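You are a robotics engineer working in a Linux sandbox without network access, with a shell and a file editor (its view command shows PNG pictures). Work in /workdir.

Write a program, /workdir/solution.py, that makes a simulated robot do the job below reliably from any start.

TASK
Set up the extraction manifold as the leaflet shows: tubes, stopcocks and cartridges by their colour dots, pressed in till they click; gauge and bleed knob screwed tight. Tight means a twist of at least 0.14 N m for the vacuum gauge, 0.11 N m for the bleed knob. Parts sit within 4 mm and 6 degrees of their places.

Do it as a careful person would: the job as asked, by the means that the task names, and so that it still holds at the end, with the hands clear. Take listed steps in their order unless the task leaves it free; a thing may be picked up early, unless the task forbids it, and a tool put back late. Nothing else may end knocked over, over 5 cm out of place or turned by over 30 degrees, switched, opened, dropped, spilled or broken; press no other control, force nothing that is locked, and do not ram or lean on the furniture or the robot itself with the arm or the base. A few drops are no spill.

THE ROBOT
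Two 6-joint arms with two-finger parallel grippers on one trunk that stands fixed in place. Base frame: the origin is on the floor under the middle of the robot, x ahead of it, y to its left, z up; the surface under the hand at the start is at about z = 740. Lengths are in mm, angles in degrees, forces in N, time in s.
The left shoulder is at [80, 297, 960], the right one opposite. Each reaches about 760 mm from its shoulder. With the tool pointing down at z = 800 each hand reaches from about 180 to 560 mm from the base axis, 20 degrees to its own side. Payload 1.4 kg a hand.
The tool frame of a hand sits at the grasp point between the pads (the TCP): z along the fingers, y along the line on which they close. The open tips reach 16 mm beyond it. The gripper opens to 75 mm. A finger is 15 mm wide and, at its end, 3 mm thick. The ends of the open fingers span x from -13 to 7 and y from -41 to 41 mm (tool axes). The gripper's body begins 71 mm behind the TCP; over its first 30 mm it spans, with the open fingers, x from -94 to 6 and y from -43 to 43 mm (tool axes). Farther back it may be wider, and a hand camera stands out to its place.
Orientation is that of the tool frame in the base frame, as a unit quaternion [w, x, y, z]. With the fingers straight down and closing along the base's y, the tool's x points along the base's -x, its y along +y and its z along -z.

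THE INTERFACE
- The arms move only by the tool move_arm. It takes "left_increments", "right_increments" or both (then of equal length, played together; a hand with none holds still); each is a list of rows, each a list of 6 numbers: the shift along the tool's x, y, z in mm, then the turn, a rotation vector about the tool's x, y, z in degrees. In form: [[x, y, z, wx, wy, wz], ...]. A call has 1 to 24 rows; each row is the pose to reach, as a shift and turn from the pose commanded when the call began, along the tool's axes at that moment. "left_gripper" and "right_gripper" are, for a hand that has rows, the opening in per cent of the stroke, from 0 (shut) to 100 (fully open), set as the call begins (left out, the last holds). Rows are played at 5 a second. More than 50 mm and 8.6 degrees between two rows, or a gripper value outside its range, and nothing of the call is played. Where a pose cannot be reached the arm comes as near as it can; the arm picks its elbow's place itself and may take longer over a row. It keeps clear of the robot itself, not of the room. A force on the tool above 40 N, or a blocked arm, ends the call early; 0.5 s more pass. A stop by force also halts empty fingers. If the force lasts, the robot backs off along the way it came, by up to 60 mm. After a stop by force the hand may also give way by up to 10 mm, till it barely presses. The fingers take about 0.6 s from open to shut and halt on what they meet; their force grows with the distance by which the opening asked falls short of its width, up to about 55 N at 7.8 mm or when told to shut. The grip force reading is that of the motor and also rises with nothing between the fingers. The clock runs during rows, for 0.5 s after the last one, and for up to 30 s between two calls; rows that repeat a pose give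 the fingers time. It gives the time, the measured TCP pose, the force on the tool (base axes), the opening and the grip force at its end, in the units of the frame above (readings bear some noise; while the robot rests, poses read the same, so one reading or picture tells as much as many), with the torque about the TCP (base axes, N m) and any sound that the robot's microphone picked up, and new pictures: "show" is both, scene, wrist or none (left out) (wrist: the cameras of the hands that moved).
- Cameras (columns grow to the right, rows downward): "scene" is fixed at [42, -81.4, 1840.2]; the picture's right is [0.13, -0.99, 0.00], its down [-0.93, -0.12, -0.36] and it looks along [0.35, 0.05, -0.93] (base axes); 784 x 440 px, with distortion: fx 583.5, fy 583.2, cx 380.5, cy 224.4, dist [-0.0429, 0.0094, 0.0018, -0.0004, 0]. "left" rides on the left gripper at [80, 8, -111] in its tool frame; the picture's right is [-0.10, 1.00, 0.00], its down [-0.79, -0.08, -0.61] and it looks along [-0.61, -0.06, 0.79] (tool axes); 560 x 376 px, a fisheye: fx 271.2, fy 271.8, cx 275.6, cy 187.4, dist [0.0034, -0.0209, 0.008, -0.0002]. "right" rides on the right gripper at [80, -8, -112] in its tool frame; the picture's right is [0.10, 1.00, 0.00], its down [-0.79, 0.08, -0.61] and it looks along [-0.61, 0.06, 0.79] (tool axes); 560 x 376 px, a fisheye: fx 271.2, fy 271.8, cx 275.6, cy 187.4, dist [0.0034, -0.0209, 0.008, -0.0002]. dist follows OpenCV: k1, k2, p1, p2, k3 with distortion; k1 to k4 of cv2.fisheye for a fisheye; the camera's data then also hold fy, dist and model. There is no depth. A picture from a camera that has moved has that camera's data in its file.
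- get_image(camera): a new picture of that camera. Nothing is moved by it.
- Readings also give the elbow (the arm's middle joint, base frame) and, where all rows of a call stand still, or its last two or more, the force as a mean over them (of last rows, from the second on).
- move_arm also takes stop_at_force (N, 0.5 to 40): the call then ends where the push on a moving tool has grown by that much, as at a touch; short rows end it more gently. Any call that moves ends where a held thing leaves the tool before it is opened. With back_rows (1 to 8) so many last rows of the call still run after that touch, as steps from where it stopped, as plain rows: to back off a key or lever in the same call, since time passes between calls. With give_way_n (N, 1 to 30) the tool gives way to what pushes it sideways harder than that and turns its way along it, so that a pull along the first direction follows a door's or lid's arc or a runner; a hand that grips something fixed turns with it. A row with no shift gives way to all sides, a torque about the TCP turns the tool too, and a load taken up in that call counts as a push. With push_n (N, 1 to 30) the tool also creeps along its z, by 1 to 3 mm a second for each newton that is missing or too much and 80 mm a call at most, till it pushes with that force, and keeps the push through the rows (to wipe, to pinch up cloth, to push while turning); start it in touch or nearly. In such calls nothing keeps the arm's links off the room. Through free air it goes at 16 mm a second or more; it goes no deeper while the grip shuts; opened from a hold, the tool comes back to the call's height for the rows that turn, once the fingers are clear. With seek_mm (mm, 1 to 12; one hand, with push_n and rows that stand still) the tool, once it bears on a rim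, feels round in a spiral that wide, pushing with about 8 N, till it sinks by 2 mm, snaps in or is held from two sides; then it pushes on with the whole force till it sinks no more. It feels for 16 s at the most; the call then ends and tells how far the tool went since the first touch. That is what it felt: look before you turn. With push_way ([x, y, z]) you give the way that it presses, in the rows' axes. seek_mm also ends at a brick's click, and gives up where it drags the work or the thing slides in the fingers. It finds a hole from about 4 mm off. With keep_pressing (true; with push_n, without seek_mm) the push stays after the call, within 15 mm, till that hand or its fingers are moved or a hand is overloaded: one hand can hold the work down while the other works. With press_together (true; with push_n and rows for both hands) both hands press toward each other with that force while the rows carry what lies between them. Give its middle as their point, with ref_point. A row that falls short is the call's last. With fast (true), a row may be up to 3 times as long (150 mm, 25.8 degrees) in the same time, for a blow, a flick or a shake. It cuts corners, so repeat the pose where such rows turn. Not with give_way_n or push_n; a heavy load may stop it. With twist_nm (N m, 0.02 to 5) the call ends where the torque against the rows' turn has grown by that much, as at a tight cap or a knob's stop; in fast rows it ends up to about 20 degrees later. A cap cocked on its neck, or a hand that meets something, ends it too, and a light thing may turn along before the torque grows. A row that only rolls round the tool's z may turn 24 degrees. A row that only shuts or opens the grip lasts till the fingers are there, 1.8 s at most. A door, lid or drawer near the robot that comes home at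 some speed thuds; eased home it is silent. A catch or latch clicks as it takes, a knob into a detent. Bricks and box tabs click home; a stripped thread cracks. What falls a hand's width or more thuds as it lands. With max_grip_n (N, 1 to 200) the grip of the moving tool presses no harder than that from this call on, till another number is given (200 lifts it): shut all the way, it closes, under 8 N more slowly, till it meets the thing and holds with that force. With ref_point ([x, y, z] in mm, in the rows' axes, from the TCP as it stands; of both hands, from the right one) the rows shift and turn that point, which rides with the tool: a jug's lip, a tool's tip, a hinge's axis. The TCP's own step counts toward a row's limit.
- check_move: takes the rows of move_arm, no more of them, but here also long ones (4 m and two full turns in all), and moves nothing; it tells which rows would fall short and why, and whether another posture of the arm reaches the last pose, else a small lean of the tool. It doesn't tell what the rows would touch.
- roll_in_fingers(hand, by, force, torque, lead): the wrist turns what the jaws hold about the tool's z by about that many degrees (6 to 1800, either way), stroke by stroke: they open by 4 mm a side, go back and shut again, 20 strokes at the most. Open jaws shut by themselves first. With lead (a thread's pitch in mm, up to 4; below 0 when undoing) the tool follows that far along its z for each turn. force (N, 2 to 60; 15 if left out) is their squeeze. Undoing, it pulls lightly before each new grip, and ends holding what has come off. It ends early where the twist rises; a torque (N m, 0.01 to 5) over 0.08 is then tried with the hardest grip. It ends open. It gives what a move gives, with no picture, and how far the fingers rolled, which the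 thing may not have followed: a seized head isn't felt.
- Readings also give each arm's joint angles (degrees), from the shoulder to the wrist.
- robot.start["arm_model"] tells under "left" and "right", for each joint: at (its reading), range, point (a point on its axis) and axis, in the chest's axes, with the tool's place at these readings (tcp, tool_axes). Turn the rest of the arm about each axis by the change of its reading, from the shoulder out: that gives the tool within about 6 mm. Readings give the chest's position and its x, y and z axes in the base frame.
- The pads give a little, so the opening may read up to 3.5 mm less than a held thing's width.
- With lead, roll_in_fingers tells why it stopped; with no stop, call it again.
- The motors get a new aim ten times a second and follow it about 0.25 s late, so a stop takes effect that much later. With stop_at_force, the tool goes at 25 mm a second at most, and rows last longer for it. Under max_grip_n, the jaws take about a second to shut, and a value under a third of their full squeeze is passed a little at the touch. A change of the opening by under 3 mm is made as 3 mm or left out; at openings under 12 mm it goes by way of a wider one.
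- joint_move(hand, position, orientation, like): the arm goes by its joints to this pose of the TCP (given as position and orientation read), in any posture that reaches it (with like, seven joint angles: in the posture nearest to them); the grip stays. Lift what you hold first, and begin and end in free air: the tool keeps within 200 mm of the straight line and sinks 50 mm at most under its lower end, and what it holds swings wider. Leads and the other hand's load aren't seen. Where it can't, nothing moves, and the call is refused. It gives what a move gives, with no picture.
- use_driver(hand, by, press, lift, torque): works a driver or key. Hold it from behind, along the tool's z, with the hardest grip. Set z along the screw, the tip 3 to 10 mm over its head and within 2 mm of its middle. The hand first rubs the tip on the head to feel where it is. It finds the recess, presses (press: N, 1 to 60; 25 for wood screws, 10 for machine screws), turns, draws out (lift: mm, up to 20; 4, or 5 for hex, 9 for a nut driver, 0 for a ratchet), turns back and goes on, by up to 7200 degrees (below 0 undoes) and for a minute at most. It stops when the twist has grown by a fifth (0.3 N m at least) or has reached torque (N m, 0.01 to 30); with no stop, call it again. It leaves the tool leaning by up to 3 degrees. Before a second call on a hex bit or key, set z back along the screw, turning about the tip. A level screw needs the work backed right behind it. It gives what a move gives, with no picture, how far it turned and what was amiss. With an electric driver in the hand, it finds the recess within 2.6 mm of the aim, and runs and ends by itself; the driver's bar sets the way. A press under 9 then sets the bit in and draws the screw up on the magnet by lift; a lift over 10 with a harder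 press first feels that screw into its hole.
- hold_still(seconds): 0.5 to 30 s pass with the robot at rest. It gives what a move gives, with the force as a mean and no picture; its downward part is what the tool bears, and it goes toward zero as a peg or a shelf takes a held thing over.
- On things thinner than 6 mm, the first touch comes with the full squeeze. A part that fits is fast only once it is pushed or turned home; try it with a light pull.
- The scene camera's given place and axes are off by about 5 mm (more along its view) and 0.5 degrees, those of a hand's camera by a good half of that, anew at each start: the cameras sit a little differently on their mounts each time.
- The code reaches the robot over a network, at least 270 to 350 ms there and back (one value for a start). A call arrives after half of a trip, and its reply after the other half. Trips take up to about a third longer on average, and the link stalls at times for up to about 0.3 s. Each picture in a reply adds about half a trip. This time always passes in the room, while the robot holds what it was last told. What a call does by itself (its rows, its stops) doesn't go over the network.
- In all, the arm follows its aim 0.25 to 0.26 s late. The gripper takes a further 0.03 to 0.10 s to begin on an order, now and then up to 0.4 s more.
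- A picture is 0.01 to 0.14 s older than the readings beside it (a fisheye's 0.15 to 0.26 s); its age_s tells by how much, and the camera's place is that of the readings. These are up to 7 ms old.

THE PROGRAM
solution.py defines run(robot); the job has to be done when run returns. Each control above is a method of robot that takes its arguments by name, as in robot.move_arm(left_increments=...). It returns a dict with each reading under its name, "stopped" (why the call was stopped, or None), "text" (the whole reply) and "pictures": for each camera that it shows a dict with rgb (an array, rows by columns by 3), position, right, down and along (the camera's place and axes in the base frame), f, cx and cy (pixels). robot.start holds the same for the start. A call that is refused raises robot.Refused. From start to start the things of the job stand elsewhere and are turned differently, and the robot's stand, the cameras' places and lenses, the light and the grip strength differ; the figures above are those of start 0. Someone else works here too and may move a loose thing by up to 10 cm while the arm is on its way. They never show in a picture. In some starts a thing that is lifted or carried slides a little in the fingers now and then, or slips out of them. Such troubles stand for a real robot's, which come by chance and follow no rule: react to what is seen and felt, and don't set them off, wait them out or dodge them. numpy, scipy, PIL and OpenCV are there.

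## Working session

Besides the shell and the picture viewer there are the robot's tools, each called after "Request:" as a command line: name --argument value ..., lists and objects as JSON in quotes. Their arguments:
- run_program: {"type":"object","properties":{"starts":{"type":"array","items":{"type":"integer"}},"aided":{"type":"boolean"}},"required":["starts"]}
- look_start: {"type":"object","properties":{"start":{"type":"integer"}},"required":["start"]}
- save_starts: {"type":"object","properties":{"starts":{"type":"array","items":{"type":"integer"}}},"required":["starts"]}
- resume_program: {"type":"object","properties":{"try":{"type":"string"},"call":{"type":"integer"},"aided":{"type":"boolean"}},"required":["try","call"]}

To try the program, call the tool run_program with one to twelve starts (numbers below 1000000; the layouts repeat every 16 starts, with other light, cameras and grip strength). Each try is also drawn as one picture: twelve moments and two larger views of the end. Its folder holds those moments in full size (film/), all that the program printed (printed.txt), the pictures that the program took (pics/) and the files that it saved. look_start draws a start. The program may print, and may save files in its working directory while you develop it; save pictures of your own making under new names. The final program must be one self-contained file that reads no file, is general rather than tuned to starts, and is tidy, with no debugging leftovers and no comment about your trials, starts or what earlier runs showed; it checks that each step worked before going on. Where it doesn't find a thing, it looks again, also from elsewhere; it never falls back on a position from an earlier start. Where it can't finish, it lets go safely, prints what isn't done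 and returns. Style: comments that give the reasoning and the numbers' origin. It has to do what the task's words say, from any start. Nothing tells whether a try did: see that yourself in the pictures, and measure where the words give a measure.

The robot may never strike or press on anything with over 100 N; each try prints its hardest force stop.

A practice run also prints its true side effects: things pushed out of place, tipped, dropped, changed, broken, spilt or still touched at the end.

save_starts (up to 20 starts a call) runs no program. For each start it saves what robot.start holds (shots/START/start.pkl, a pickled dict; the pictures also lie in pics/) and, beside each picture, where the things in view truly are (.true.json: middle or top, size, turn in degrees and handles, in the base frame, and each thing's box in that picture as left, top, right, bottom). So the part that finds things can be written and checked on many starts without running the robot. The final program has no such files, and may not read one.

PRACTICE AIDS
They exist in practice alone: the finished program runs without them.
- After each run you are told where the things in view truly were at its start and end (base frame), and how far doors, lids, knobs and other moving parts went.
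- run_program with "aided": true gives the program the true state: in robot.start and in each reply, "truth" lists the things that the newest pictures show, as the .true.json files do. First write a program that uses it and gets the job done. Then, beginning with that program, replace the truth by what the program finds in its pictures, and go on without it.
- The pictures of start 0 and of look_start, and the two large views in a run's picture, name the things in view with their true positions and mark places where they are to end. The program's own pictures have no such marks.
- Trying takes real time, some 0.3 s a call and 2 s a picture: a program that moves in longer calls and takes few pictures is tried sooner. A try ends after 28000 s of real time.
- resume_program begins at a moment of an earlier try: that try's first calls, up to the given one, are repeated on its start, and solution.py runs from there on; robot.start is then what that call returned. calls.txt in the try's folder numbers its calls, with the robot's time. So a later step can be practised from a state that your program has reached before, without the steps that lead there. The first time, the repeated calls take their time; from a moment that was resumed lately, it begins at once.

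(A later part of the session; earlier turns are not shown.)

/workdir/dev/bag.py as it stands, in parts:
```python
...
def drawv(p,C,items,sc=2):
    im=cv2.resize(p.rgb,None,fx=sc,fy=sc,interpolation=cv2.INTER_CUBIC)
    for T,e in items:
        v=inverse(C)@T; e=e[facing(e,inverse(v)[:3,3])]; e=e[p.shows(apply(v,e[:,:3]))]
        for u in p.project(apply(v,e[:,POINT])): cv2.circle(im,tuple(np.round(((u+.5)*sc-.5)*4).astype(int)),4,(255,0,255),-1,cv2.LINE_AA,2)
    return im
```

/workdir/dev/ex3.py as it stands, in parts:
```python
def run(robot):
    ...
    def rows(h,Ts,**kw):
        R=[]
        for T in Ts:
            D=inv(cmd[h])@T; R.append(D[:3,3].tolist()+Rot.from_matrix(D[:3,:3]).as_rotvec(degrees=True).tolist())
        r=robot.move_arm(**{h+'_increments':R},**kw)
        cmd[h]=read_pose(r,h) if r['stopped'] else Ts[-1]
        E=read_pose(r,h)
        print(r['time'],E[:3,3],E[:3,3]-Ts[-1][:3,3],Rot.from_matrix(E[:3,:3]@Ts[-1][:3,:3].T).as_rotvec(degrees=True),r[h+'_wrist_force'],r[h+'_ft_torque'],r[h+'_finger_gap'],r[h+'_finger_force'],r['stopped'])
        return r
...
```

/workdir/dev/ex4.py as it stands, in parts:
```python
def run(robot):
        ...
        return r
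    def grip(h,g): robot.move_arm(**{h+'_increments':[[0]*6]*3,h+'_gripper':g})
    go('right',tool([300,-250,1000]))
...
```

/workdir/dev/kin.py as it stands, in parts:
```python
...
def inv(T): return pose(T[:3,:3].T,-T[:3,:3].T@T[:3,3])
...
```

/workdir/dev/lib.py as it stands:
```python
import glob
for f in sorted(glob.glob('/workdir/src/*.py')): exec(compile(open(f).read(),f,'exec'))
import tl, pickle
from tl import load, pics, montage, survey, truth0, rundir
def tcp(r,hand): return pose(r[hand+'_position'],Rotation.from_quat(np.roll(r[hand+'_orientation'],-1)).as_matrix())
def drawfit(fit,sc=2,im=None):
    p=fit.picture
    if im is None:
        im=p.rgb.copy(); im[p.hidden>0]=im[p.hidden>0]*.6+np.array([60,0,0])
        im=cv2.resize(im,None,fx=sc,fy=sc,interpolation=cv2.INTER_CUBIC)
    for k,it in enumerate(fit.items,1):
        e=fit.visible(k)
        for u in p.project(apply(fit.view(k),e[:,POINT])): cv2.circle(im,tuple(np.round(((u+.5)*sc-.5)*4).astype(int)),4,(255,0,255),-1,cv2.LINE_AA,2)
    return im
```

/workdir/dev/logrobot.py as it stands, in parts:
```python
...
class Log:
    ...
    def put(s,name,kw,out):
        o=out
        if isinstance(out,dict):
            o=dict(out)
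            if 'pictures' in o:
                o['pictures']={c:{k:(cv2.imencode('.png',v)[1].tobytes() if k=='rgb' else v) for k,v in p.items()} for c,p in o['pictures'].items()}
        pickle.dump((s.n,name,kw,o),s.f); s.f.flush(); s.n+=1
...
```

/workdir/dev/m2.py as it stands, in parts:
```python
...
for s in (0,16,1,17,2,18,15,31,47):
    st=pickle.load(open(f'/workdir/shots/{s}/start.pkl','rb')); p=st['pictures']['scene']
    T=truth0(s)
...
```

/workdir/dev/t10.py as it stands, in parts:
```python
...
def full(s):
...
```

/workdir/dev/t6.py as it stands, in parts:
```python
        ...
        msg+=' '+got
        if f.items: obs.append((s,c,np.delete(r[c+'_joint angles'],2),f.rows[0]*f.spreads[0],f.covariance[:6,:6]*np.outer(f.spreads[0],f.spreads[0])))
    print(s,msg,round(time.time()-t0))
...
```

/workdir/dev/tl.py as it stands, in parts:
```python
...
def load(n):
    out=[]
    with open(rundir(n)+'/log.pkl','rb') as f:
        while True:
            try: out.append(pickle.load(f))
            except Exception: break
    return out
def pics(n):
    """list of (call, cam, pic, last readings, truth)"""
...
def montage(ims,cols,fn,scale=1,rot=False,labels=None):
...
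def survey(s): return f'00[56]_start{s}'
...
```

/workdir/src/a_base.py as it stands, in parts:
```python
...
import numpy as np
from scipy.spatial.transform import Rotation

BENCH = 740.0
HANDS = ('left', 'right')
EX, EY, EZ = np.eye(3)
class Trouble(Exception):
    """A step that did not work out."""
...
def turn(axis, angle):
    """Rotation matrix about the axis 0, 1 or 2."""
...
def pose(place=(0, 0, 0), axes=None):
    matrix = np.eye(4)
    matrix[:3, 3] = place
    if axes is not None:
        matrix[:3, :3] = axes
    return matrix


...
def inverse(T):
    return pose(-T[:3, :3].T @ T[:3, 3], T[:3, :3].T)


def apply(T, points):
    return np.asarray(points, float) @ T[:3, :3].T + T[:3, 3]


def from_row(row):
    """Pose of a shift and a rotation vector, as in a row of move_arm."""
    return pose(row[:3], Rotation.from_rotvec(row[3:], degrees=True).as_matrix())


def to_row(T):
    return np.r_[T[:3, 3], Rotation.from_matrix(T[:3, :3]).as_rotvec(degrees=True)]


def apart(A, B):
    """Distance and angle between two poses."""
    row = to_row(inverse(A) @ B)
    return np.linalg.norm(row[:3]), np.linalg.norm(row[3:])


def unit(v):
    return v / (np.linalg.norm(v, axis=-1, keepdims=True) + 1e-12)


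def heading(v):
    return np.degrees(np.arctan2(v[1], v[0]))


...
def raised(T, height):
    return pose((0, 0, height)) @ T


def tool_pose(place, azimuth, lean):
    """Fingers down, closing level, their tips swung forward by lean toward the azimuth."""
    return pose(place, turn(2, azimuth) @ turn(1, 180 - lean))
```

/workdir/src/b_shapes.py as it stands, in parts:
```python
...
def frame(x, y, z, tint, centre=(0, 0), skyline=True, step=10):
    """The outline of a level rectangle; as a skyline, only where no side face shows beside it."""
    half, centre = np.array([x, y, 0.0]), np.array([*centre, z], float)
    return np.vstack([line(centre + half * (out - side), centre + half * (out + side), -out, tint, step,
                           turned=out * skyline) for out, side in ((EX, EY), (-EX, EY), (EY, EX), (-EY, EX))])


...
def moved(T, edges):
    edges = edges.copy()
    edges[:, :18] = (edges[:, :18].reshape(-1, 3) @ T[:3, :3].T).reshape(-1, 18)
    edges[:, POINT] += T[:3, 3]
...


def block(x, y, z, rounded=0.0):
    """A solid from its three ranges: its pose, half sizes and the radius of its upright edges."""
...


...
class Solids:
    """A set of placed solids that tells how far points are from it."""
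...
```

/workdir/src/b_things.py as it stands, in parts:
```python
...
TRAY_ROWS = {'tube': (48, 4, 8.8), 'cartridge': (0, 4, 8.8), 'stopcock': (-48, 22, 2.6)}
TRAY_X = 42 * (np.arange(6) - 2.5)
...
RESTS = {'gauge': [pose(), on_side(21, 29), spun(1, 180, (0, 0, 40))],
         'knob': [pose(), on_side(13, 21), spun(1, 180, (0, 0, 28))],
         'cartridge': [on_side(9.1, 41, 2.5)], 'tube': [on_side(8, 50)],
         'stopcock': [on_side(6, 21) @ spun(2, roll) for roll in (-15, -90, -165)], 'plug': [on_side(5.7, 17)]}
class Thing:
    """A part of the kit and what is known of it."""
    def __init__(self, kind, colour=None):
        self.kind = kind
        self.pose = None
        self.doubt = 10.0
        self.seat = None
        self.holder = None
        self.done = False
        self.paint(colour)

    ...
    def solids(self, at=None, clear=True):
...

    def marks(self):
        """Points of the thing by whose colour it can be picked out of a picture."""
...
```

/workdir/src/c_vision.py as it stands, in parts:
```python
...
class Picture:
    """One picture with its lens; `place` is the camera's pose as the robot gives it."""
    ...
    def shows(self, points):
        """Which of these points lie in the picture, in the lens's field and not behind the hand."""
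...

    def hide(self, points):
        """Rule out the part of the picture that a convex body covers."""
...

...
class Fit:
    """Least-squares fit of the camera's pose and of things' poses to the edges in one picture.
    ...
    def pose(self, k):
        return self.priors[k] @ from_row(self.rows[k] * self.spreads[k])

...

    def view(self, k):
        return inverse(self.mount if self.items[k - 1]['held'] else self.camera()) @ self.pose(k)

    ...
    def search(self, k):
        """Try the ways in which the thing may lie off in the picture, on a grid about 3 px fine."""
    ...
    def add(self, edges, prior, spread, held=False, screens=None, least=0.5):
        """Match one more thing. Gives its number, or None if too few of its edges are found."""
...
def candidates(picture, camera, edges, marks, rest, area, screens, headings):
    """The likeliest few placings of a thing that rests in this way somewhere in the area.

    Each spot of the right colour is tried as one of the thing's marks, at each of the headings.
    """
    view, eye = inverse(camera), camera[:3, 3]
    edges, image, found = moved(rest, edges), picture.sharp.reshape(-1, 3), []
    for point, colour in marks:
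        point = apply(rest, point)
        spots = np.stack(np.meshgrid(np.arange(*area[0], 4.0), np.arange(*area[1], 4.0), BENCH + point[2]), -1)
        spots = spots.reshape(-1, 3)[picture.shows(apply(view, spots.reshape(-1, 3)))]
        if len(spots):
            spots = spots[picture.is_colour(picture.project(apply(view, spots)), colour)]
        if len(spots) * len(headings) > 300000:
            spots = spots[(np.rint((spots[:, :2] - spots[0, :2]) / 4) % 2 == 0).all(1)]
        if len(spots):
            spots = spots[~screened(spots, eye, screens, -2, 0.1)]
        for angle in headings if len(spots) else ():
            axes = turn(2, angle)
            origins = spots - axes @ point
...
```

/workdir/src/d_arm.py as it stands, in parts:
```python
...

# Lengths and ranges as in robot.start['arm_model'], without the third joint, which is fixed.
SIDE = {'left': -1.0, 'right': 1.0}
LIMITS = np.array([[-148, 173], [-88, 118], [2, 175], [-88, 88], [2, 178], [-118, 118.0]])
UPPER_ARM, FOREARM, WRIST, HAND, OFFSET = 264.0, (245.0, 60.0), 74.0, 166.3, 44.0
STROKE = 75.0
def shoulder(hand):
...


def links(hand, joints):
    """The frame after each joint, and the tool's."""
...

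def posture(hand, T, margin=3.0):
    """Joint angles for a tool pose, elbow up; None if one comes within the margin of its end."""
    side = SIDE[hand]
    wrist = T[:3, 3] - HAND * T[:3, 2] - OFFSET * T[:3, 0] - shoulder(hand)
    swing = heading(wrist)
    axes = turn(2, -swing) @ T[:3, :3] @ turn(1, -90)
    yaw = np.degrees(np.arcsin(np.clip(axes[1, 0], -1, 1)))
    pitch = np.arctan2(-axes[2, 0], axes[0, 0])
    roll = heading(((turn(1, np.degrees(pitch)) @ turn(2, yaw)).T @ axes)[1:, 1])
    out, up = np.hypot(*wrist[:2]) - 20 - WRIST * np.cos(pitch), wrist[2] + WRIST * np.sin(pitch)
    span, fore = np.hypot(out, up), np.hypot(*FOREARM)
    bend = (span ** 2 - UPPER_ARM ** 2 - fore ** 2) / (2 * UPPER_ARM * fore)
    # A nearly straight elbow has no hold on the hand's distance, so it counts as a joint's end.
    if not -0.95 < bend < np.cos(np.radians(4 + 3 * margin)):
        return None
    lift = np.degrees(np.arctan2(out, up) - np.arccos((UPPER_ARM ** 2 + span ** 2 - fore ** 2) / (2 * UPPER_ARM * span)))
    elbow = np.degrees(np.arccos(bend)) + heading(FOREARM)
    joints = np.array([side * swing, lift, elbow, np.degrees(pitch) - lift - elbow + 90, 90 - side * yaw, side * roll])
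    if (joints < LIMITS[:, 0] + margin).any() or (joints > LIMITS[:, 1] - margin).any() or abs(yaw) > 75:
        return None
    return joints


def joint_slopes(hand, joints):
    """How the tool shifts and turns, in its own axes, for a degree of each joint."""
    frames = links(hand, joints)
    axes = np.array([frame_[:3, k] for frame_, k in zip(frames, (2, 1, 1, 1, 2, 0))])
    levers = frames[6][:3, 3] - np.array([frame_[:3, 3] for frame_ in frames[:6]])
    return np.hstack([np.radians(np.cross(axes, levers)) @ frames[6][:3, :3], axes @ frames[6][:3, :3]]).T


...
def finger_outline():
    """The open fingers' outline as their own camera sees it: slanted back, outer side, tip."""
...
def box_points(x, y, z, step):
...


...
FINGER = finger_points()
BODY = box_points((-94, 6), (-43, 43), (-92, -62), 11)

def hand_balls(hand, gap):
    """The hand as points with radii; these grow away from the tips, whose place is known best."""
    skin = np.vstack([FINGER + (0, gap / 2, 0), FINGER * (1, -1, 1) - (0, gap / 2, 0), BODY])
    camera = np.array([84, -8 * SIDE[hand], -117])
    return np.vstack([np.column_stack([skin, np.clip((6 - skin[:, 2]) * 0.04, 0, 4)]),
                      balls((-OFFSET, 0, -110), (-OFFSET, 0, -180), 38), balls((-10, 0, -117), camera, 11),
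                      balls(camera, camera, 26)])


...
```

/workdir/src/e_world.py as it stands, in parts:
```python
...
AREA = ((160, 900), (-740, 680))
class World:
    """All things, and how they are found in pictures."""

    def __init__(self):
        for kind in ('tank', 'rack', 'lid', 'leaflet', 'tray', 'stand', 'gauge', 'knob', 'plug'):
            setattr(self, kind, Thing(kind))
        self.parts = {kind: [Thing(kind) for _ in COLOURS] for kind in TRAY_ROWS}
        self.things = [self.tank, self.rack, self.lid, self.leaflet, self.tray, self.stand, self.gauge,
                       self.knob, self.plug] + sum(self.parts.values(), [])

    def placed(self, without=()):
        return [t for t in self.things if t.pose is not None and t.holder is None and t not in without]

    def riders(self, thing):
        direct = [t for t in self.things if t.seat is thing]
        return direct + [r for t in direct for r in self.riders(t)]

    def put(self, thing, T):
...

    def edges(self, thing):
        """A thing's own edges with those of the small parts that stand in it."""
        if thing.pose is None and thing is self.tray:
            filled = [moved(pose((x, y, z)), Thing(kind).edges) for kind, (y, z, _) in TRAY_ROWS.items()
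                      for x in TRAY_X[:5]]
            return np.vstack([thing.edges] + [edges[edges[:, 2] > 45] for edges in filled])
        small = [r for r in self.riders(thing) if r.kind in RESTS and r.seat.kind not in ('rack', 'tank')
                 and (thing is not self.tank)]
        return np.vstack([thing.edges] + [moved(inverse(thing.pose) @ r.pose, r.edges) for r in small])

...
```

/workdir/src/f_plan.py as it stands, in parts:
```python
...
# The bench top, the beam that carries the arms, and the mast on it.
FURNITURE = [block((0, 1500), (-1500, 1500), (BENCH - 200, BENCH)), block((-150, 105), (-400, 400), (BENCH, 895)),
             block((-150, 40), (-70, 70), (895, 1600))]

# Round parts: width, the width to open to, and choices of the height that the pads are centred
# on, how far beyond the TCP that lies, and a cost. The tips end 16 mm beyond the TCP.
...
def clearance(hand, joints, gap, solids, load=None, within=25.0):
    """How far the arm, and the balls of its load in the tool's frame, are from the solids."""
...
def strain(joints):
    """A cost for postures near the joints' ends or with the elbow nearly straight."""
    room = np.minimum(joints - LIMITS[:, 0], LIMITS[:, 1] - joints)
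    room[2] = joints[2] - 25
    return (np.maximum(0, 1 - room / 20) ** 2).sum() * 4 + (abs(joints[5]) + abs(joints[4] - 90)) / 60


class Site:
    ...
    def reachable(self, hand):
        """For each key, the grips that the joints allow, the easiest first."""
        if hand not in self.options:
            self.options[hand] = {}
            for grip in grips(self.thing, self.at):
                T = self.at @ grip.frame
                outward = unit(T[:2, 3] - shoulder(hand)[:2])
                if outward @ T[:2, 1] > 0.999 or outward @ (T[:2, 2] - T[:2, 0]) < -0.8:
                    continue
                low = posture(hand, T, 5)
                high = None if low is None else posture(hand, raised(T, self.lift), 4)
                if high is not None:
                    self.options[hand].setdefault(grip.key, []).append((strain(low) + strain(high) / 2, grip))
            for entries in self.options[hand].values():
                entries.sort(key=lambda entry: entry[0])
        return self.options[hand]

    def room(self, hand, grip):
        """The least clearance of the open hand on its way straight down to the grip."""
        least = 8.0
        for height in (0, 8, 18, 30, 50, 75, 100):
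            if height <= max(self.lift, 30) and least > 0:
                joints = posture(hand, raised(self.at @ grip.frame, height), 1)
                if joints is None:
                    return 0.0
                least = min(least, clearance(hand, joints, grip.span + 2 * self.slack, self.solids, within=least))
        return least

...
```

```bash
cd /workdir
python - <<'E'
import re
p='/workdir/src/d_arm.py'; s=open(p).read()
a=s.index('def posture('); b=s.index('def joint_slopes')
s=s[:a]+'''def posture(hand, T):
    """Joint angles for a tool pose, elbow up. Out of reach, the elbow comes out straight."""
    side = SIDE[hand]
    wrist = T[:3, 3] - HAND * T[:3, 2] - OFFSET * T[:3, 0] - shoulder(hand)
    swing = heading(wrist)
    axes = turn(2, -swing) @ T[:3, :3] @ turn(1, -90)
    yaw = np.degrees(np.arcsin(min(max(axes[1, 0], -1), 1)))
    pitch = np.arctan2(-axes[2, 0], axes[0, 0])
    roll = heading(((turn(1, np.degrees(pitch)) @ turn(2, yaw)).T @ axes)[1:, 1])
    out, up = np.hypot(*wrist[:2]) - 20 - WRIST * np.cos(pitch), wrist[2] + WRIST * np.sin(pitch)
    fore = np.hypot(*FOREARM)
    bend = np.arccos(min(max((out ** 2 + up ** 2 - UPPER_ARM ** 2 - fore ** 2) / (2 * UPPER_ARM * fore), -1), 1))
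    lift = np.degrees(np.arctan2(out, up) - np.arctan2(fore * np.sin(bend), UPPER_ARM + fore * np.cos(bend)))
    elbow = np.degrees(bend) + heading(FOREARM)
    return np.array([side * swing, lift, elbow, np.degrees(pitch) - lift - elbow + 90, 90 - side * yaw, side * roll])


def leeway(joints):
    """How far each joint is from the nearer end of its range."""
    return np.minimum(joints - LIMITS[:, 0], LIMITS[:, 1] - joints)


'''+s[b:]
s=s.replace('''# Lengths and ranges as in robot.start['arm_model'], without the third joint, which is fixed.
''','''# Lengths and ranges as in robot.start['arm_model'], without the third joint, which is fixed.
# The elbow and the wrist's yaw stop short of the postures in which they lose a direction, and the
# roll short of its end by what its reading may be off.
''').replace('[2, 175], [-88, 88], [2, 178], [-118, 118.0]','[28, 175], [-88, 88], [12, 168], [-115, 115.0]')
s=s.replace('''def hand_balls(hand, gap):''','''def skin(solids):
    """Points on the surface of these solids, as balls without a radius."""
    parts = []
    for T, half, rounded in solids:
        points = box_points(*zip(-half, half), 12 if half.max() > 60 else 7)
        if rounded:
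            points[:, :2] *= rounded / np.maximum(np.hypot(*points[:, :2].T), rounded)[:, None]
        parts.append(apply(T, points))
    return np.pad(np.vstack(parts), ((0, 0), (0, 1)))


def hand_balls(hand, gap):''')
s=s.replace("    skin = np.vstack([FINGER +","    points = np.vstack([FINGER +").replace("np.column_stack([skin, np.clip((6 - skin[:, 2])","np.column_stack([points, np.clip((6 - points[:, 2])")
open(p,'w').write(s)

p='/workdir/src/f_plan.py'; s=open(p).read()
s=s.replace('block((-150, 105), (-400, 400), (BENCH, 895))','block((-150, 165), (-420, 420), (BENCH + 100, 895))')
s=s.replace('''    room = np.minimum(joints - LIMITS[:, 0], LIMITS[:, 1] - joints)
    room[2] = joints[2] - 25
    return (np.maximum(0, 1 - room / 20) ** 2).sum() * 4''','''    return (np.maximum(0, 1 - leeway(joints) / 20) ** 2).sum() * 4''')
s=s.replace('''                low = posture(hand, T, 5)
                high = None if low is None else posture(hand, raised(T, self.lift), 4)
                if high is not None:
''','''                low = posture(hand, T)
                high = posture(hand, raised(T, self.lift)) if leeway(low).min() > 4 else low
                if leeway(high).min() > 4:
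''').replace('''                joints = posture(hand, raised(self.at @ grip.frame, height), 1)
                if joints is None:
                    return 0.0
''','''                joints = posture(hand, raised(self.at @ grip.frame, height))
''')
s+='''

def sweep(hand, start, end):
    """About how far the hand's outermost points go, and how far it turns, between two postures."""
    tools = [links(hand, start + (end - start) * share)[6] for share in np.linspace(0, 1, 5)]
    corners = np.array([apply(T, [(0, 0, 16), (100, 0, -120), (-90, 0, -70)]) for T in tools])
    return (4 * np.linalg.norm(np.diff(corners, axis=0), axis=2).max(),
            4 * max(apart(A, B)[1] for A, B in zip(tools, tools[1:])))


def find_way(hand, start, end, gap, load, solids):
    """Postures that lead from one to the other in straight joint moves, clear of the solids.

    The shortest chain through a few postures above both ends is tried; a leg that comes too near
    to something is struck out. The margin shrinks toward the ends, to what they have themselves.
    """
    def room(joints):
        return clearance(hand, joints, gap, solids, load, 50)

    def is_free(a, b):
        length, share = sweep(hand, a, b)[0] + 1, 0.0
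        while share < 1:
            joints = a + (b - a) * share
            place = links(hand, joints)[6][:3, 3]
            spare = room(joints) - min(margin, *[own - 1 + 0.12 * np.linalg.norm(place - T[:3, 3]) for T, own in ends])
            if spare < 0:
                return False
            share += max(spare, 5) / length
        return True

    ends = [(links(hand, joints)[6], room(joints)) for joints in (start, end)]
    nodes = [np.r_[joints[0], TUCKED] for joints in (start, end)]
    for (T, _), height, back in itertools.product(ends, (35, 70, 120, 180, 250), (0, 0.6)):
        inward = unit((shoulder(hand) - T[:3, 3]) * (1, 1, 0))
        nodes.append(posture(hand, pose(height * (EZ + back * inward)) @ T))
    random = np.random.default_rng(0)
    for margin, extra in ((22, 0), (12, 1), (6, 3)):
        vias = np.vstack([nodes] + [nodes + random.normal(0, (6, 6, 6, 15, 15, 25), np.shape(nodes)) for _ in range(extra)])
        vias = np.vstack([start, end, np.clip(vias, LIMITS[:, 0] + 4, LIMITS[:, 1] - 4)])
        costs = np.linalg.norm((vias[:, None] - vias) * (8, 8, 7, 4, 3, 2), axis=2) + 30
        checked = set()
        for _ in range(400):
            before = dijkstra(costs, indices=1, return_predecessors=True)[1]
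            if before[0] < 0:
                break
            chain = [0]
            while chain[-1] != 1:
                chain.append(before[chain[-1]])
            for leg in zip(chain, chain[1:]):
                if leg not in checked and not is_free(*vias[list(leg)]):
                    costs[leg] = costs[leg[::-1]] = np.inf
                    break
                checked.add(leg)
            else:
                return vias[chain]
    raise Trouble('there is no free way for the arm')
'''
s=s.replace('''# Round parts: width,''','''# All joints but the first, with the hand drawn in and high over everything on the bench.
TUCKED = (5, 100, 55, 90, 0)

# Round parts: width,''')
open(p,'w').write(s)
p='/workdir/src/a_base.py'; s=open(p).read()
s=s.replace('from scipy.spatial','from scipy.sparse.csgraph import dijkstra\nfrom scipy.spatial')
open(p,'w').write(s)
E
cat > src/g_belief.py <<'E'
# ---------------------------------------------------------------- where the hands truly are

class Belief:
    """A Kalman filter over the errors of the arms' readings and of the things' places.

    An arm's error is a row in its tool frame. It is made of offsets of the joints, which drift with
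    the posture as the links sag, of a smooth rest, and of a part that holds only near the posture
    of the last picture. The spreads are those that pictures of a fixed thing showed.
    """
    OFFSETS, DRIFTS = np.array([0.4, 0.9, 0.6, 1.5, 1.6, 2.3]), np.array([0.4, 0.76, 0.2, 1.0, 1.6, 0.1])
    SMOOTH, LOCAL = np.repeat([2.0, 0.3], 3), np.repeat([1.0, 0.15], 3)
    WAVES = np.random.default_rng(0).normal(size=(14, 6)) / 80
    MIDDLE = np.array([10, 35, 110, 0, 90, 0])

    def __init__(self, world):
        self.world = world
        self.anchors = dict.fromkeys(HANDS, self.MIDDLE)
        sizes = [self.terms('left', self.MIDDLE).shape[1]] * 2 + [6] * len(world.things)
        ends = np.cumsum(sizes)
        self.slots = {key: np.arange(end - size, end) for key, size, end in zip([*HANDS, *world.things], sizes, ends)}
        self.mean, self.covariance = np.zeros(ends[-1]), np.eye(ends[-1])

    def nearness(self, hand, joints):
        return np.exp(-0.5 * (np.linalg.norm(joints - self.anchors[hand]) / 30) ** 2)

    def terms(self, hand, joints):
        slopes, phases = joint_slopes(hand, joints), self.WAVES @ joints
        waves = np.r_[0.7, np.r_[np.sin(phases), np.cos(phases)] / np.sqrt(len(phases))]
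        return np.hstack([np.diag(self.LOCAL) * self.nearness(hand, joints), slopes * self.OFFSETS,
                          np.kron((joints - self.MIDDLE) / 195, slopes * self.DRIFTS),
                          np.kron(waves, np.diag(self.SMOOTH))])

    def error(self, hand, joints):
        return from_row(self.terms(hand, joints) @ self.mean[self.slots[hand]])

    def spread(self, key, joints=None):
        """The spread of a thing's row, or of a hand's at these joints."""
        terms = np.eye(6) if joints is None else self.terms(key, joints)
        return np.sqrt(np.diag(terms @ self.covariance[np.ix_(self.slots[key], self.slots[key])] @ terms.T))

    def loosen(self, key, spread, kept=1.0):
        """Add doubt to a thing's place, or to the local part of a hand's; keep a share of the old."""
        slot = self.slots[key][:6]
        self.mean[slot] *= kept
        self.covariance[slot] *= kept
        self.covariance[:, slot] *= kept
        self.covariance[slot, slot] += np.square(spread)

    def arrive(self, hand, joints):
        """Move the local part to a new posture; friction renews a little of it even in the same."""
        kept = 0.9 * self.nearness(hand, joints)
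        self.loosen(hand, np.sqrt(1 - kept ** 2), kept)
        self.anchors[hand] = joints

    def learn(self, hand, joints, fit, seen):
        """Take in what a fit says about the hand and the things seen, each with its number in it."""
        numbers = [0, *seen.values()]
        cells = np.concatenate([6 * k + np.arange(6) for k in numbers])
        spreads = np.concatenate([fit.spreads[k] for k in numbers])
        # Taking the fit's own prior out again leaves what the picture alone has told.
        certainty = np.linalg.inv(fit.covariance[np.ix_(cells, cells)])
        pull, certainty = certainty @ fit.rows.ravel()[cells], certainty - np.eye(len(cells))
        terms = np.zeros((len(cells), len(self.mean)))
        terms[:6, self.slots[hand]] = self.terms(hand, joints)
        for row, thing in enumerate(seen, 1):
            terms[6 * row + np.arange(6), self.slots[thing]] = 1
        terms /= spreads[:, None]
        cross = self.covariance @ terms.T
        gain = cross @ np.linalg.inv(np.eye(len(cells)) + certainty @ terms @ cross)
        self.mean += gain @ pull
        self.covariance -= gain @ certainty @ cross.T
        self.covariance = (self.covariance + self.covariance.T) / 2
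        for thing in self.world.placed():
            if not thing.rides():
                self.world.put(thing, thing.pose @ from_row(self.mean[self.slots[thing]]))
            self.mean[self.slots[thing]] = 0


class View:
    """A hand's picture with the readings that belong to it."""

    def __init__(self, arm, data):
        self.arm, self.data, self.gap = arm, data, arm.gap
        self.read = Picture(data).place @ inverse(arm.given_mount)
        self.joints = posture(arm.hand, self.read)
        self.load, self.hold = arm.load, arm.hold

    def picture(self):
        picture, view = Picture(self.data), inverse(self.arm.mount)
        for side in (1, -1):
            finger = FINGER * (1, side, 1) + (0, side * self.gap / 2, 0)
            for part in (finger[finger[:, 2] > -31], finger[finger[:, 2] < -29]):
                picture.hide(apply(view, part))
        picture.hide(apply(view, BODY))
        return picture

    def tool(self):
        return self.read @ self.arm.belief.error(self.arm.hand, self.joints)

    def camera(self):
        return self.tool() @ self.arm.mount


class Arm:
    """One arm, moved by true poses: what the belief knows of its error is allowed for."""

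    def __init__(self, robot, hand, belief):
        self.robot, self.hand, self.belief = robot, hand, belief
        self.load = self.hold = None
        self.note(robot.start)
        self.mount = self.given_mount = inverse(self.read) @ Picture(robot.start['pictures'][hand]).place

    def note(self, reply):
        quaternion = np.roll(reply[self.hand + '_orientation'], -1)
        self.read = pose(reply[self.hand + '_position'], Rotation.from_quat(quaternion).as_matrix())
        self.joints = np.delete(reply[self.hand + '_joint angles'], 2)
        self.gap = reply[self.hand + '_finger_gap']
        self.force = np.array(reply[self.hand + '_wrist_force'])
        self.stopped, self.text = reply.get('stopped'), reply.get('text', '')

    def place(self):
        return self.read @ self.belief.error(self.hand, self.joints)

    def view(self):
        view = View(self, self.robot.get_image(camera=self.hand)['pictures'][self.hand])
        self.read, self.joints = view.read, view.joints
        return view

    def calibrate(self, views):
        """Find the camera's place on the hand from the open fingers, the one sharp thing in a mean."""
        picture = Picture({**views[0].data, 'rgb': np.mean([view.data['rgb'] for view in views], 0)})
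        fit = Fit(picture, pose(), self.given_mount, [0] * 6)
        if fit.add(finger_outline(), pose(), [2.5, 2.5, 3, 0.3, 0.3, 0.3], held=True):
            self.mount = inverse(fit.view(1))

    def play(self, rows, opening=None, **options):
        if opening is not None:
            options[self.hand + '_gripper'] = float(np.clip(100 * opening / STROKE, 0, 100))
        self.note(self.robot.move_arm(**{self.hand + '_increments': np.round(rows, 3).tolist()}, **options))
        return not self.stopped

    def follow(self, poses, **options):
        """Go through true poses; False if stopped.

        The rows count from the reading, so a sag or a lag that stays the same is allowed for.
        """
        for first in range(0, len(poses), 24):
            joints, rows, last = self.joints, [], np.zeros(6)
            for T in poses[first:first + 24]:
                for _ in range(2):
                    aim = T @ inverse(self.belief.error(self.hand, joints))
                    joints = posture(self.hand, aim)
                # A row may be 50 mm and 8.6 degrees from the one before.
                step = to_row(inverse(from_row(last)) @ inverse(self.read) @ aim)
                step /= max(1, np.linalg.norm(step[:3]) / 49, np.linalg.norm(step[3:]) / 8.4)
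                last = to_row(from_row(last) @ from_row(step))
                rows.append(last)
            if not self.play(rows, **options):
                return False
        return True

    def line(self, T, step=8.0, **options):
        start = self.place()
        row = to_row(inverse(start) @ T)
        count = int(max(np.linalg.norm(row[:3]), 3 * np.linalg.norm(row[3:])) / step) + 1
        return self.follow([start @ from_row(row * (k + 1) / count) for k in range(count)], **options)

    def swing(self, end, **options):
        """A straight move of the joints that starts and ends softly."""
        start = posture(self.hand, self.place())
        length, angle = sweep(self.hand, start, end)
        count = int(max(length / 26, angle / 5)) + 3
        shares = (1 - np.cos(np.pi * np.arange(1, count + 1) / count)) / 2
        if not self.follow([links(self.hand, start + (end - start) * share)[6] for share in shares], **options):
            raise Trouble(f'the {self.hand} arm was stopped on its way')

    def grip(self, opening, **options):
        self.play(np.zeros((3, 6)), opening, **options)
E
cat > dev/t11.py <<'E'
from lib import *
import time
q=np.array([10,30,110,10,70,20.]); T=links('left',q)[6]; print(posture('left',T))
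for hand in HANDS:
    print(links(hand,np.r_[0,TUCKED])[6][:3,3])
for r,z,lean in [(230,980,0),(210,990,0),(400,1000,20),(380,1010,25)]:
    print(posture('right',tool_pose((60+r,-300,z),0,lean)))
E
cd dev && python t11.py
```

```text
[ 10.  30. 110.  10.  70.  20.]
[396.03 300.   976.68]
[ 396.03 -300.    976.68]
[  0.     0.39 104.21  75.4   90.     0.  ]
[  0.    -3.94 106.13  77.81  90.     0.  ]
[ 0.  19.7 76.7 63.6 90.   0. ]
[ 0.   10.36 87.32 57.31 90.    0.  ]
```

```bash
cd /workdir && python - <<'E'
p='/workdir/src/e_world.py'; s=open(p).read()
a=s.index('    def edges(self, thing)')
s=s[:a]+'''    def edges(self, thing, without=()):
        """A thing's own edges, with those of the parts in it where these stand in plain view."""
        if thing is self.tray and not self.riders(thing):
            filled = [moved(pose((x, y, z)), Thing(kind).edges) for kind, (y, z, _) in TRAY_ROWS.items()
                      for x in TRAY_X[:5]]
            return np.vstack([thing.edges] + [edges[edges[:, 2] > 45] for edges in filled] * (not self.stocked))
        riders = [r for r in self.riders(thing) if r not in without and thing in (self.tray, self.lid)]
        return np.vstack([thing.edges] + [moved(inverse(thing.pose) @ r.pose, r.edges) for r in riders])
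'''
s=s.replace('''        direct = [t for t in self.things if t.seat is thing]
        return direct + [r for t in direct for r in self.riders(t)]
''','''        return [t for t in self.things if t.seat is thing]
''').replace('''sum(self.parts.values(), [])
''','''sum(self.parts.values(), [])
        self.stocked = False
''').replace('"""All things, and how they are found in pictures."""','"""All things, where they are believed to be."""')
open(p,'w').write(s)
p='/workdir/src/g_belief.py'; s=open(p).read()
s=s.replace('''            if not thing.rides():
                self.world.put(thing, thing.pose @ from_row(self.mean[self.slots[thing]]))''','''            if thing.seat is None:
                self.world.put(thing, nudged(thing.pose, self.mean[self.slots[thing]]))''')
open(p,'w').write(s)
p='/workdir/src/a_base.py'; s=open(p).read()
s=s.replace('''def apart(A, B):''','''def nudged(T, row):
    """A pose shifted, and turned about its own origin, by a row in the base's axes."""
    return pose(T[:3, 3] + row[:3], from_row(row)[:3, :3] @ T[:3, :3])


def apart(A, B):''')
open(p,'w').write(s)
p='/workdir/src/c_vision.py'; s=open(p).read()
s=s.replace('''        spots = spots.reshape(-1, 3)[picture.shows(apply(view, spots.reshape(-1, 3)))]
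''','''        spots = spots[np.linalg.norm(spots - eye, axis=-1) < 600]
        spots = spots[picture.shows(apply(view, spots))]
''')
s=s.replace('''    def view(self, k):''','''    def change(self, k):
        return self.rows[k] * self.spreads[k]

    def view(self, k):''').replace("self.priors[k] @ from_row(self.rows[k] * self.spreads[k])","self.priors[k] @ from_row(self.change(k))")
open(p,'w').write(s)
p='/workdir/src/b_things.py'; s=open(p).read()
s=s.replace("        self.doubt = 10.0\n","")
open(p,'w').write(s)
E
cat > src/h_scout.py <<'E'
# ---------------------------------------------------------------- finding things

class Sighting:
    """A place at which a view seems to show a thing."""

    def __init__(self, view, fit, start):
        self.view, self.fit, self.start = view, fit, start
        self.share, self.count = fit.last['share'], fit.last['count']
        self.merit = self.count * (1.6 - 0.6 / self.share)
        self.pose = nudged(start, fit.change(1))


class Scout:
    """Moves the arms through free air and keeps the world up to date from their pictures."""

    def __init__(self, robot):
        self.world = World()
        self.belief = Belief(self.world)
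        self.arms = {hand: Arm(robot, hand, self.belief) for hand in HANDS}

    def offer(self, fit, edges, at, spread, screens, least):
        origin = pose(at[:3, 3])
        return fit.add(moved(inverse(origin) @ at, edges), origin, spread, screens=screens, least=least)

    def match(self, view, focus=()):
        """Fit the known things to a view and learn from it. Gives the fit and the things seen."""
        world, belief, hand = self.world, self.belief, view.arm.hand
        belief.arrive(hand, view.joints)
        picture, tool, camera = view.picture(), view.tool(), inverse(view.camera())
        fit = Fit(picture, tool, view.arm.mount, 1.3 * belief.spread(hand, view.joints))
        screens = world.screens(more=view.load.solids(tool @ view.hold, False) if view.load else ())
        shown = {}
        for thing in world.placed():
            points = apply(camera @ thing.pose, thing.edges[:, POINT])
            if thing.seat is None and (thing in focus or thing.kind not in RESTS):
                shown[thing] = (picture.shows(points) & (np.linalg.norm(points, axis=1) < 600)).mean()
        seen = {}
        # Large things in full view come first: they are hard to mistake, and narrow the search.
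        for thing in sorted(shown, key=lambda t: -shown[t] * LANDMARKS.get(t.kind, 0)):
            if shown[thing] > 0.2:
                belief.loosen(thing, np.array([0.2, 0.2, 0, 0, 0, 0.1]) * (thing is not world.tank))
                spread = 1.3 * belief.spread(thing) + (0.4, 0.4, 0.2, 0.1, 0.1, 0.3)
                number = self.offer(fit, world.edges(thing, focus), thing.pose, spread, screens, 0.55)
                if number:
                    seen[thing] = number
        if seen:
            belief.learn(hand, view.joints, fit, seen)
        return fit, seen

    def scan(self, view, thing, area=AREA):
        """Search a view for a thing that rests on the bench. Gives sightings, the best first."""
        world, picture, camera = self.world, view.picture(), view.camera()
        without = [thing] + world.riders(thing)
        taken = Solids([s for t in world.placed(without) for s in t.solids(clear=t is not world.tank)])
        edges, found = world.edges(thing), []
        # What the camera's pose may be off by shows as a thing that floats or leans.
        doubt = self.belief.spread(view.arm.hand, view.joints)
        spread = [4, 4, 2 + doubt[:3].max(), *[0.5 + doubt[3:].max()] * 2, 8 if thing.kind in RESTS else 2.5]
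        for rest in RESTS.get(thing.kind, [pose()]):
            if thing.kind in RESTS:
                headings = [0] if abs(rest[2, 2]) > 0.9 else range(0, 360, 9)
            else:
                headings = range(-135, -45, 2) if thing is world.leaflet else range(0, 360, 4)
            for T in candidates(picture, camera, edges, thing.marks(), rest, area, taken, headings):
                fit = Fit(picture, view.tool(), view.arm.mount, [0.1] * 3 + [0.01] * 3)
                if self.offer(fit, edges, T @ rest, spread, world.screens(without, thing.solids(T @ rest, False)), 0.45):
                    found.append(Sighting(view, fit, T @ rest))
        return sorted(found, key=lambda sighting: -sighting.merit)

    def accept(self, thing, sighting):
        view = sighting.view
        thing.seat = thing.holder = None
        self.world.put(thing, sighting.start)
        self.belief.loosen(thing, (40, 40, 0.3, 0.1, 0.1, 10), kept=0)
        self.belief.arrive(view.arm.hand, view.joints)
        self.belief.learn(view.arm.hand, view.joints, sighting.fit, {thing: 1})
E
python - <<'E'
p='/workdir/src/h_scout.py'; s=open(p).read()
s=s.replace('''class Sighting:''','''# The large things, and how well each tells the camera's pose.
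LANDMARKS = {'tank': 1.0, 'tray': 1.0, 'rack': 1.0, 'lid': 1.2, 'stand': 0.3, 'leaflet': 0.2}


class Sighting:''')
open(p,'w').write(s)
E
cat > dev/t12.py <<'E'
from t10 import *
class Fake: pass
def scout(s):
    P=pics(survey(s)); R=Fake(); R.start=dict(load(survey(s))[0][3]); R.start['pictures']={c:p for i,c,p,_,_ in P if i==0}
    S=Scout(R); V=[View(S.arms[c],p) for i,c,p,_,_ in P if c!='scene']
    for h in HANDS: S.arms[h].calibrate([v for v in V if v.arm.hand==h])
    return S,V
if __name__=='__main__':
  for s in map(int,sys.argv[1:]):
    S,V=scout(s); W=full(s); w=S.world
    print(s,[to_row(inverse(a.given_mount)@a.mount)[:3] for a in S.arms.values()])
    for k in ('tank','tray','rack','lid','stand','leaflet'):
        t=getattr(w,k); t0=time.time(); msg=''
        for v in V:
            f=S.scan(v,t)
            if f:
                ok=apart(f[0].pose,getattr(W,k).pose); ok=ok[0]<45 and ok[1]<12
                msg+=f" {'' if ok else 'X'}{f[0].count}/{f[0].share*100:.0f}"
            else: msg+=' -'
        print(' ',k,msg,round(time.time()-t0),flush=True)
E
cd dev && (python t12.py 0 12 > o1.txt 2>&1 & python t12.py 3 15 > o2.txt 2>&1; wait; cat o1.txt o2.txt)
```

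```text
0 [array([0.71, 0.54, 8.32]), array([-1.94, -1.37, -1.36])]
  tank  115/83 136/85 111/69 X22/51 121/85 - 117/89 83/69 114/76 135/78 - 111/77 X84/52 86/52 9
  tray  - 187/92 - - - - 182/80 152/65 - 194/93 - 193/91 102/86 - 16
  rack  120/85 - 130/86 - 123/85 - 116/82 - - - - - - 91/73 6
  lid  - - 65/78 166/82 81/82 166/82 - 103/83 - - - - - - 6
  stand  78/100 X40/51 78/100 X47/60 78/100 X46/59 78/100 X41/53 X38/49 X37/47 - X40/51 - 78/100 13
  leaflet  - - - - - - - - - - - - - - 9
12 [array([ 0.17, -1.88, -0.6 ]), array([ 1.46, -1.01, -1.33])]
  tank  86/72 128/72 134/82 27/57 90/65 - 111/82 64/52 125/85 117/73 - 141/82 81/54 133/77 10
  tray  - X108/59 - X26/54 - - - - - 66/46 170/81 166/94 X96/51 142/97 17
  rack  - - 114/79 - 100/76 - 110/74 - - - - 96/77 - 99/72 7
  lid  - - - 115/61 69/58 159/79 - 165/82 104/79 - - - 124/63 - 7
  stand  78/100 X40/51 78/100 X47/60 78/100 X47/60 78/100 X50/64 - - - 78/100 X37/47 77/99 13
  leaflet  - - - - - - - - - - - - - - 9
3 [array([ 0.25,  1.88, -3.7 ]), array([-1.5 , -1.6 , -0.41])]
  tank  86/100 - 153/79 118/94 - 157/85 110/84 131/78 89/59 - 79/99 109/75 116/62 - 11
  tray  - - - - - - - - - 60/71 124/54 - 90/45 171/81 15
  rack  139/97 - 151/100 61/100 121/100 55/100 135/95 - - - - - - - 6
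  lid  59/54 - 82/83 170/84 79/96 164/82 66/52 109/81 - - - - - - 6
  stand  78/100 - 78/100 X40/51 78/100 X40/51 78/100 X44/56 X37/65 - X37/47 X45/58 X43/55 X64/82 12
  leaflet  - - - - - - - - - - - - - - 12
15 [array([0.54, 5.01, 3.07]), array([ 0.29, -2.18,  5.29])]
  tank  - 69/49 113/88 - 97/57 40/100 144/87 - 46/47 - - 83/53 - 99/50 8
  tray  X121/52 - X24/59 - - - X25/50 - X76/52 - - - - - 17
  rack  80/62 - 126/81 - 100/74 - 88/68 - - - - - - - 5
  lid  - - 130/80 142/77 115/79 147/79 138/70 - - - - - - - 5
  stand  X78/100 X42/54 X48/62 X48/62 X52/67 X46/61 X42/54 X30/52 X31/48 - - X41/53 - X47/96 13
  leaflet  X13/52 - - - - - - - - - - - - - 8
```

```bash
cd /workdir/dev && cat > t13.py <<'E'
from t12 import *
ims=[]
for s,h in ((0,'left'),(15,'left'),(15,'right')):
    S,V=scout(s); a=S.arms[h]; V=[v for v in V if v.arm is a]
    p=Picture({**V[0].data,'rgb':np.mean([v.data['rgb'] for v in V],0).astype(np.uint8)})
    f=Fit(p,pose(),a.given_mount,[0]*6); f.add(finger_outline(),pose(),[2.5,2.5,3,.3,.3,.3],held=True); print(f.change(1),f.last['share'],np.sqrt(np.diag(f.covariance))[6:]*f.spreads[1])
    ims.append(drawfit(f,2)[240:640,280:840])
S,V=scout(15)
ims+=[v.data['rgb'] for v in V if v.arm.hand=='left'][:6]
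montage(ims,3,'a',rot=True)
E
python t13.py
```

```text
[ 5.53 -0.36 -6.28  0.21 -0.01 -0.14] 1.0 [0.16 0.16 0.41 0.18 0.2  0.25]
[ 5.87 -0.14  0.62  0.12  0.   -0.06] 0.9888888888888889 [0.17 0.16 0.44 0.18 0.21 0.26]
[ 1.4  -0.33 -5.59 -0.13 -0.04  0.08] 1.0 [0.17 0.15 0.4  0.17 0.2  0.25]
```

View /workdir/v/a.png

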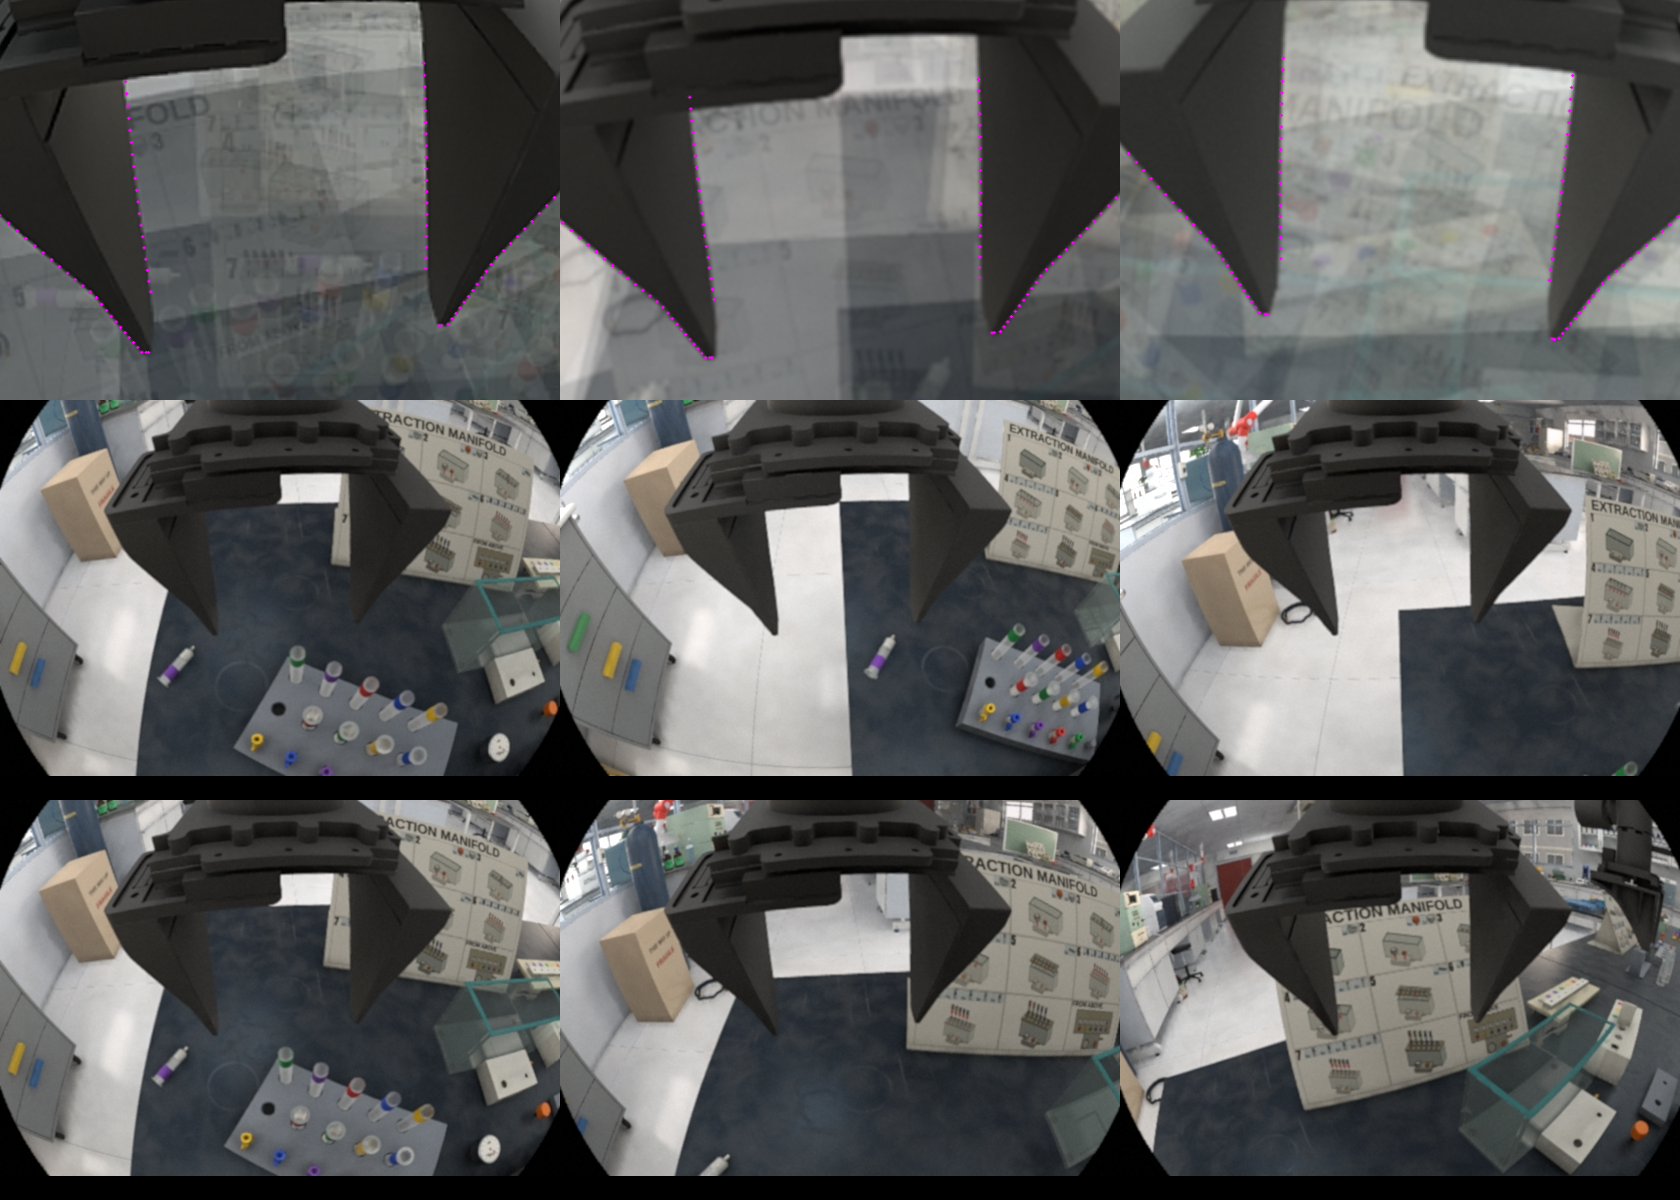

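```bash
cd /workdir/dev && cat > t13.py <<'E'
from t12 import *
ims=[]
for s,i in ((0,6),(0,7),(12,7),(3,12)):
    S,V=scout(s); W=full(s); w=S.world; v=V[i]
    for k in ('tank','rack','lid'): getattr(w,k).pose=getattr(W,k).pose
    S.match(v); p=v.picture()
    c=candidates(p,v.camera(),w.leaflet.edges,w.leaflet.marks(),pose(),AREA,Solids([]),range(-135,-45,2))
    print(W.leaflet.pose[:3,3],[apart(T,W.leaflet.pose) for T in c],[(f.count,f.share) for f in S.scan(v,w.leaflet)])
    ims.append(drawv(p,v.camera(),[(W.leaflet.pose,w.leaflet.edges)],1))
montage(ims,2,'a',rot=True)
E
python t13.py
```

```text
[584.67  30.14 740.  ] [(np.float64(550.6646675642855), np.float64(33.85651253819612)), (np.float64(377.9508946032494), np.float64(3.8565125381962844)), (np.float64(564.2024752720046), np.float64(33.85651253819612))] []
[584.67  30.14 740.  ] [(np.float64(2.1058255817256573), np.float64(0.14348746180861585)), (np.float64(310.1640489874216), np.float64(0.14348746180861585)), (np.float64(257.3628873201183), np.float64(0.14348746180861585))] []
[ 684.41 -109.53  740.  ] [(np.float64(65.1811681901199), np.float64(2.9982647880692963)), (np.float64(11.517855931689814), np.float64(1.0017352119307572)), (np.float64(145.45144807517445), np.float64(1.0017352119307572))] []
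[ 714.59 -142.22  740.  ] [(np.float64(22.426133272617022), np.float64(3.9890548916628217)), (np.float64(369.8714562301887), np.float64(21.989054891662462)), (np.float64(359.0793123876653), np.float64(21.989054891662462))] []
```

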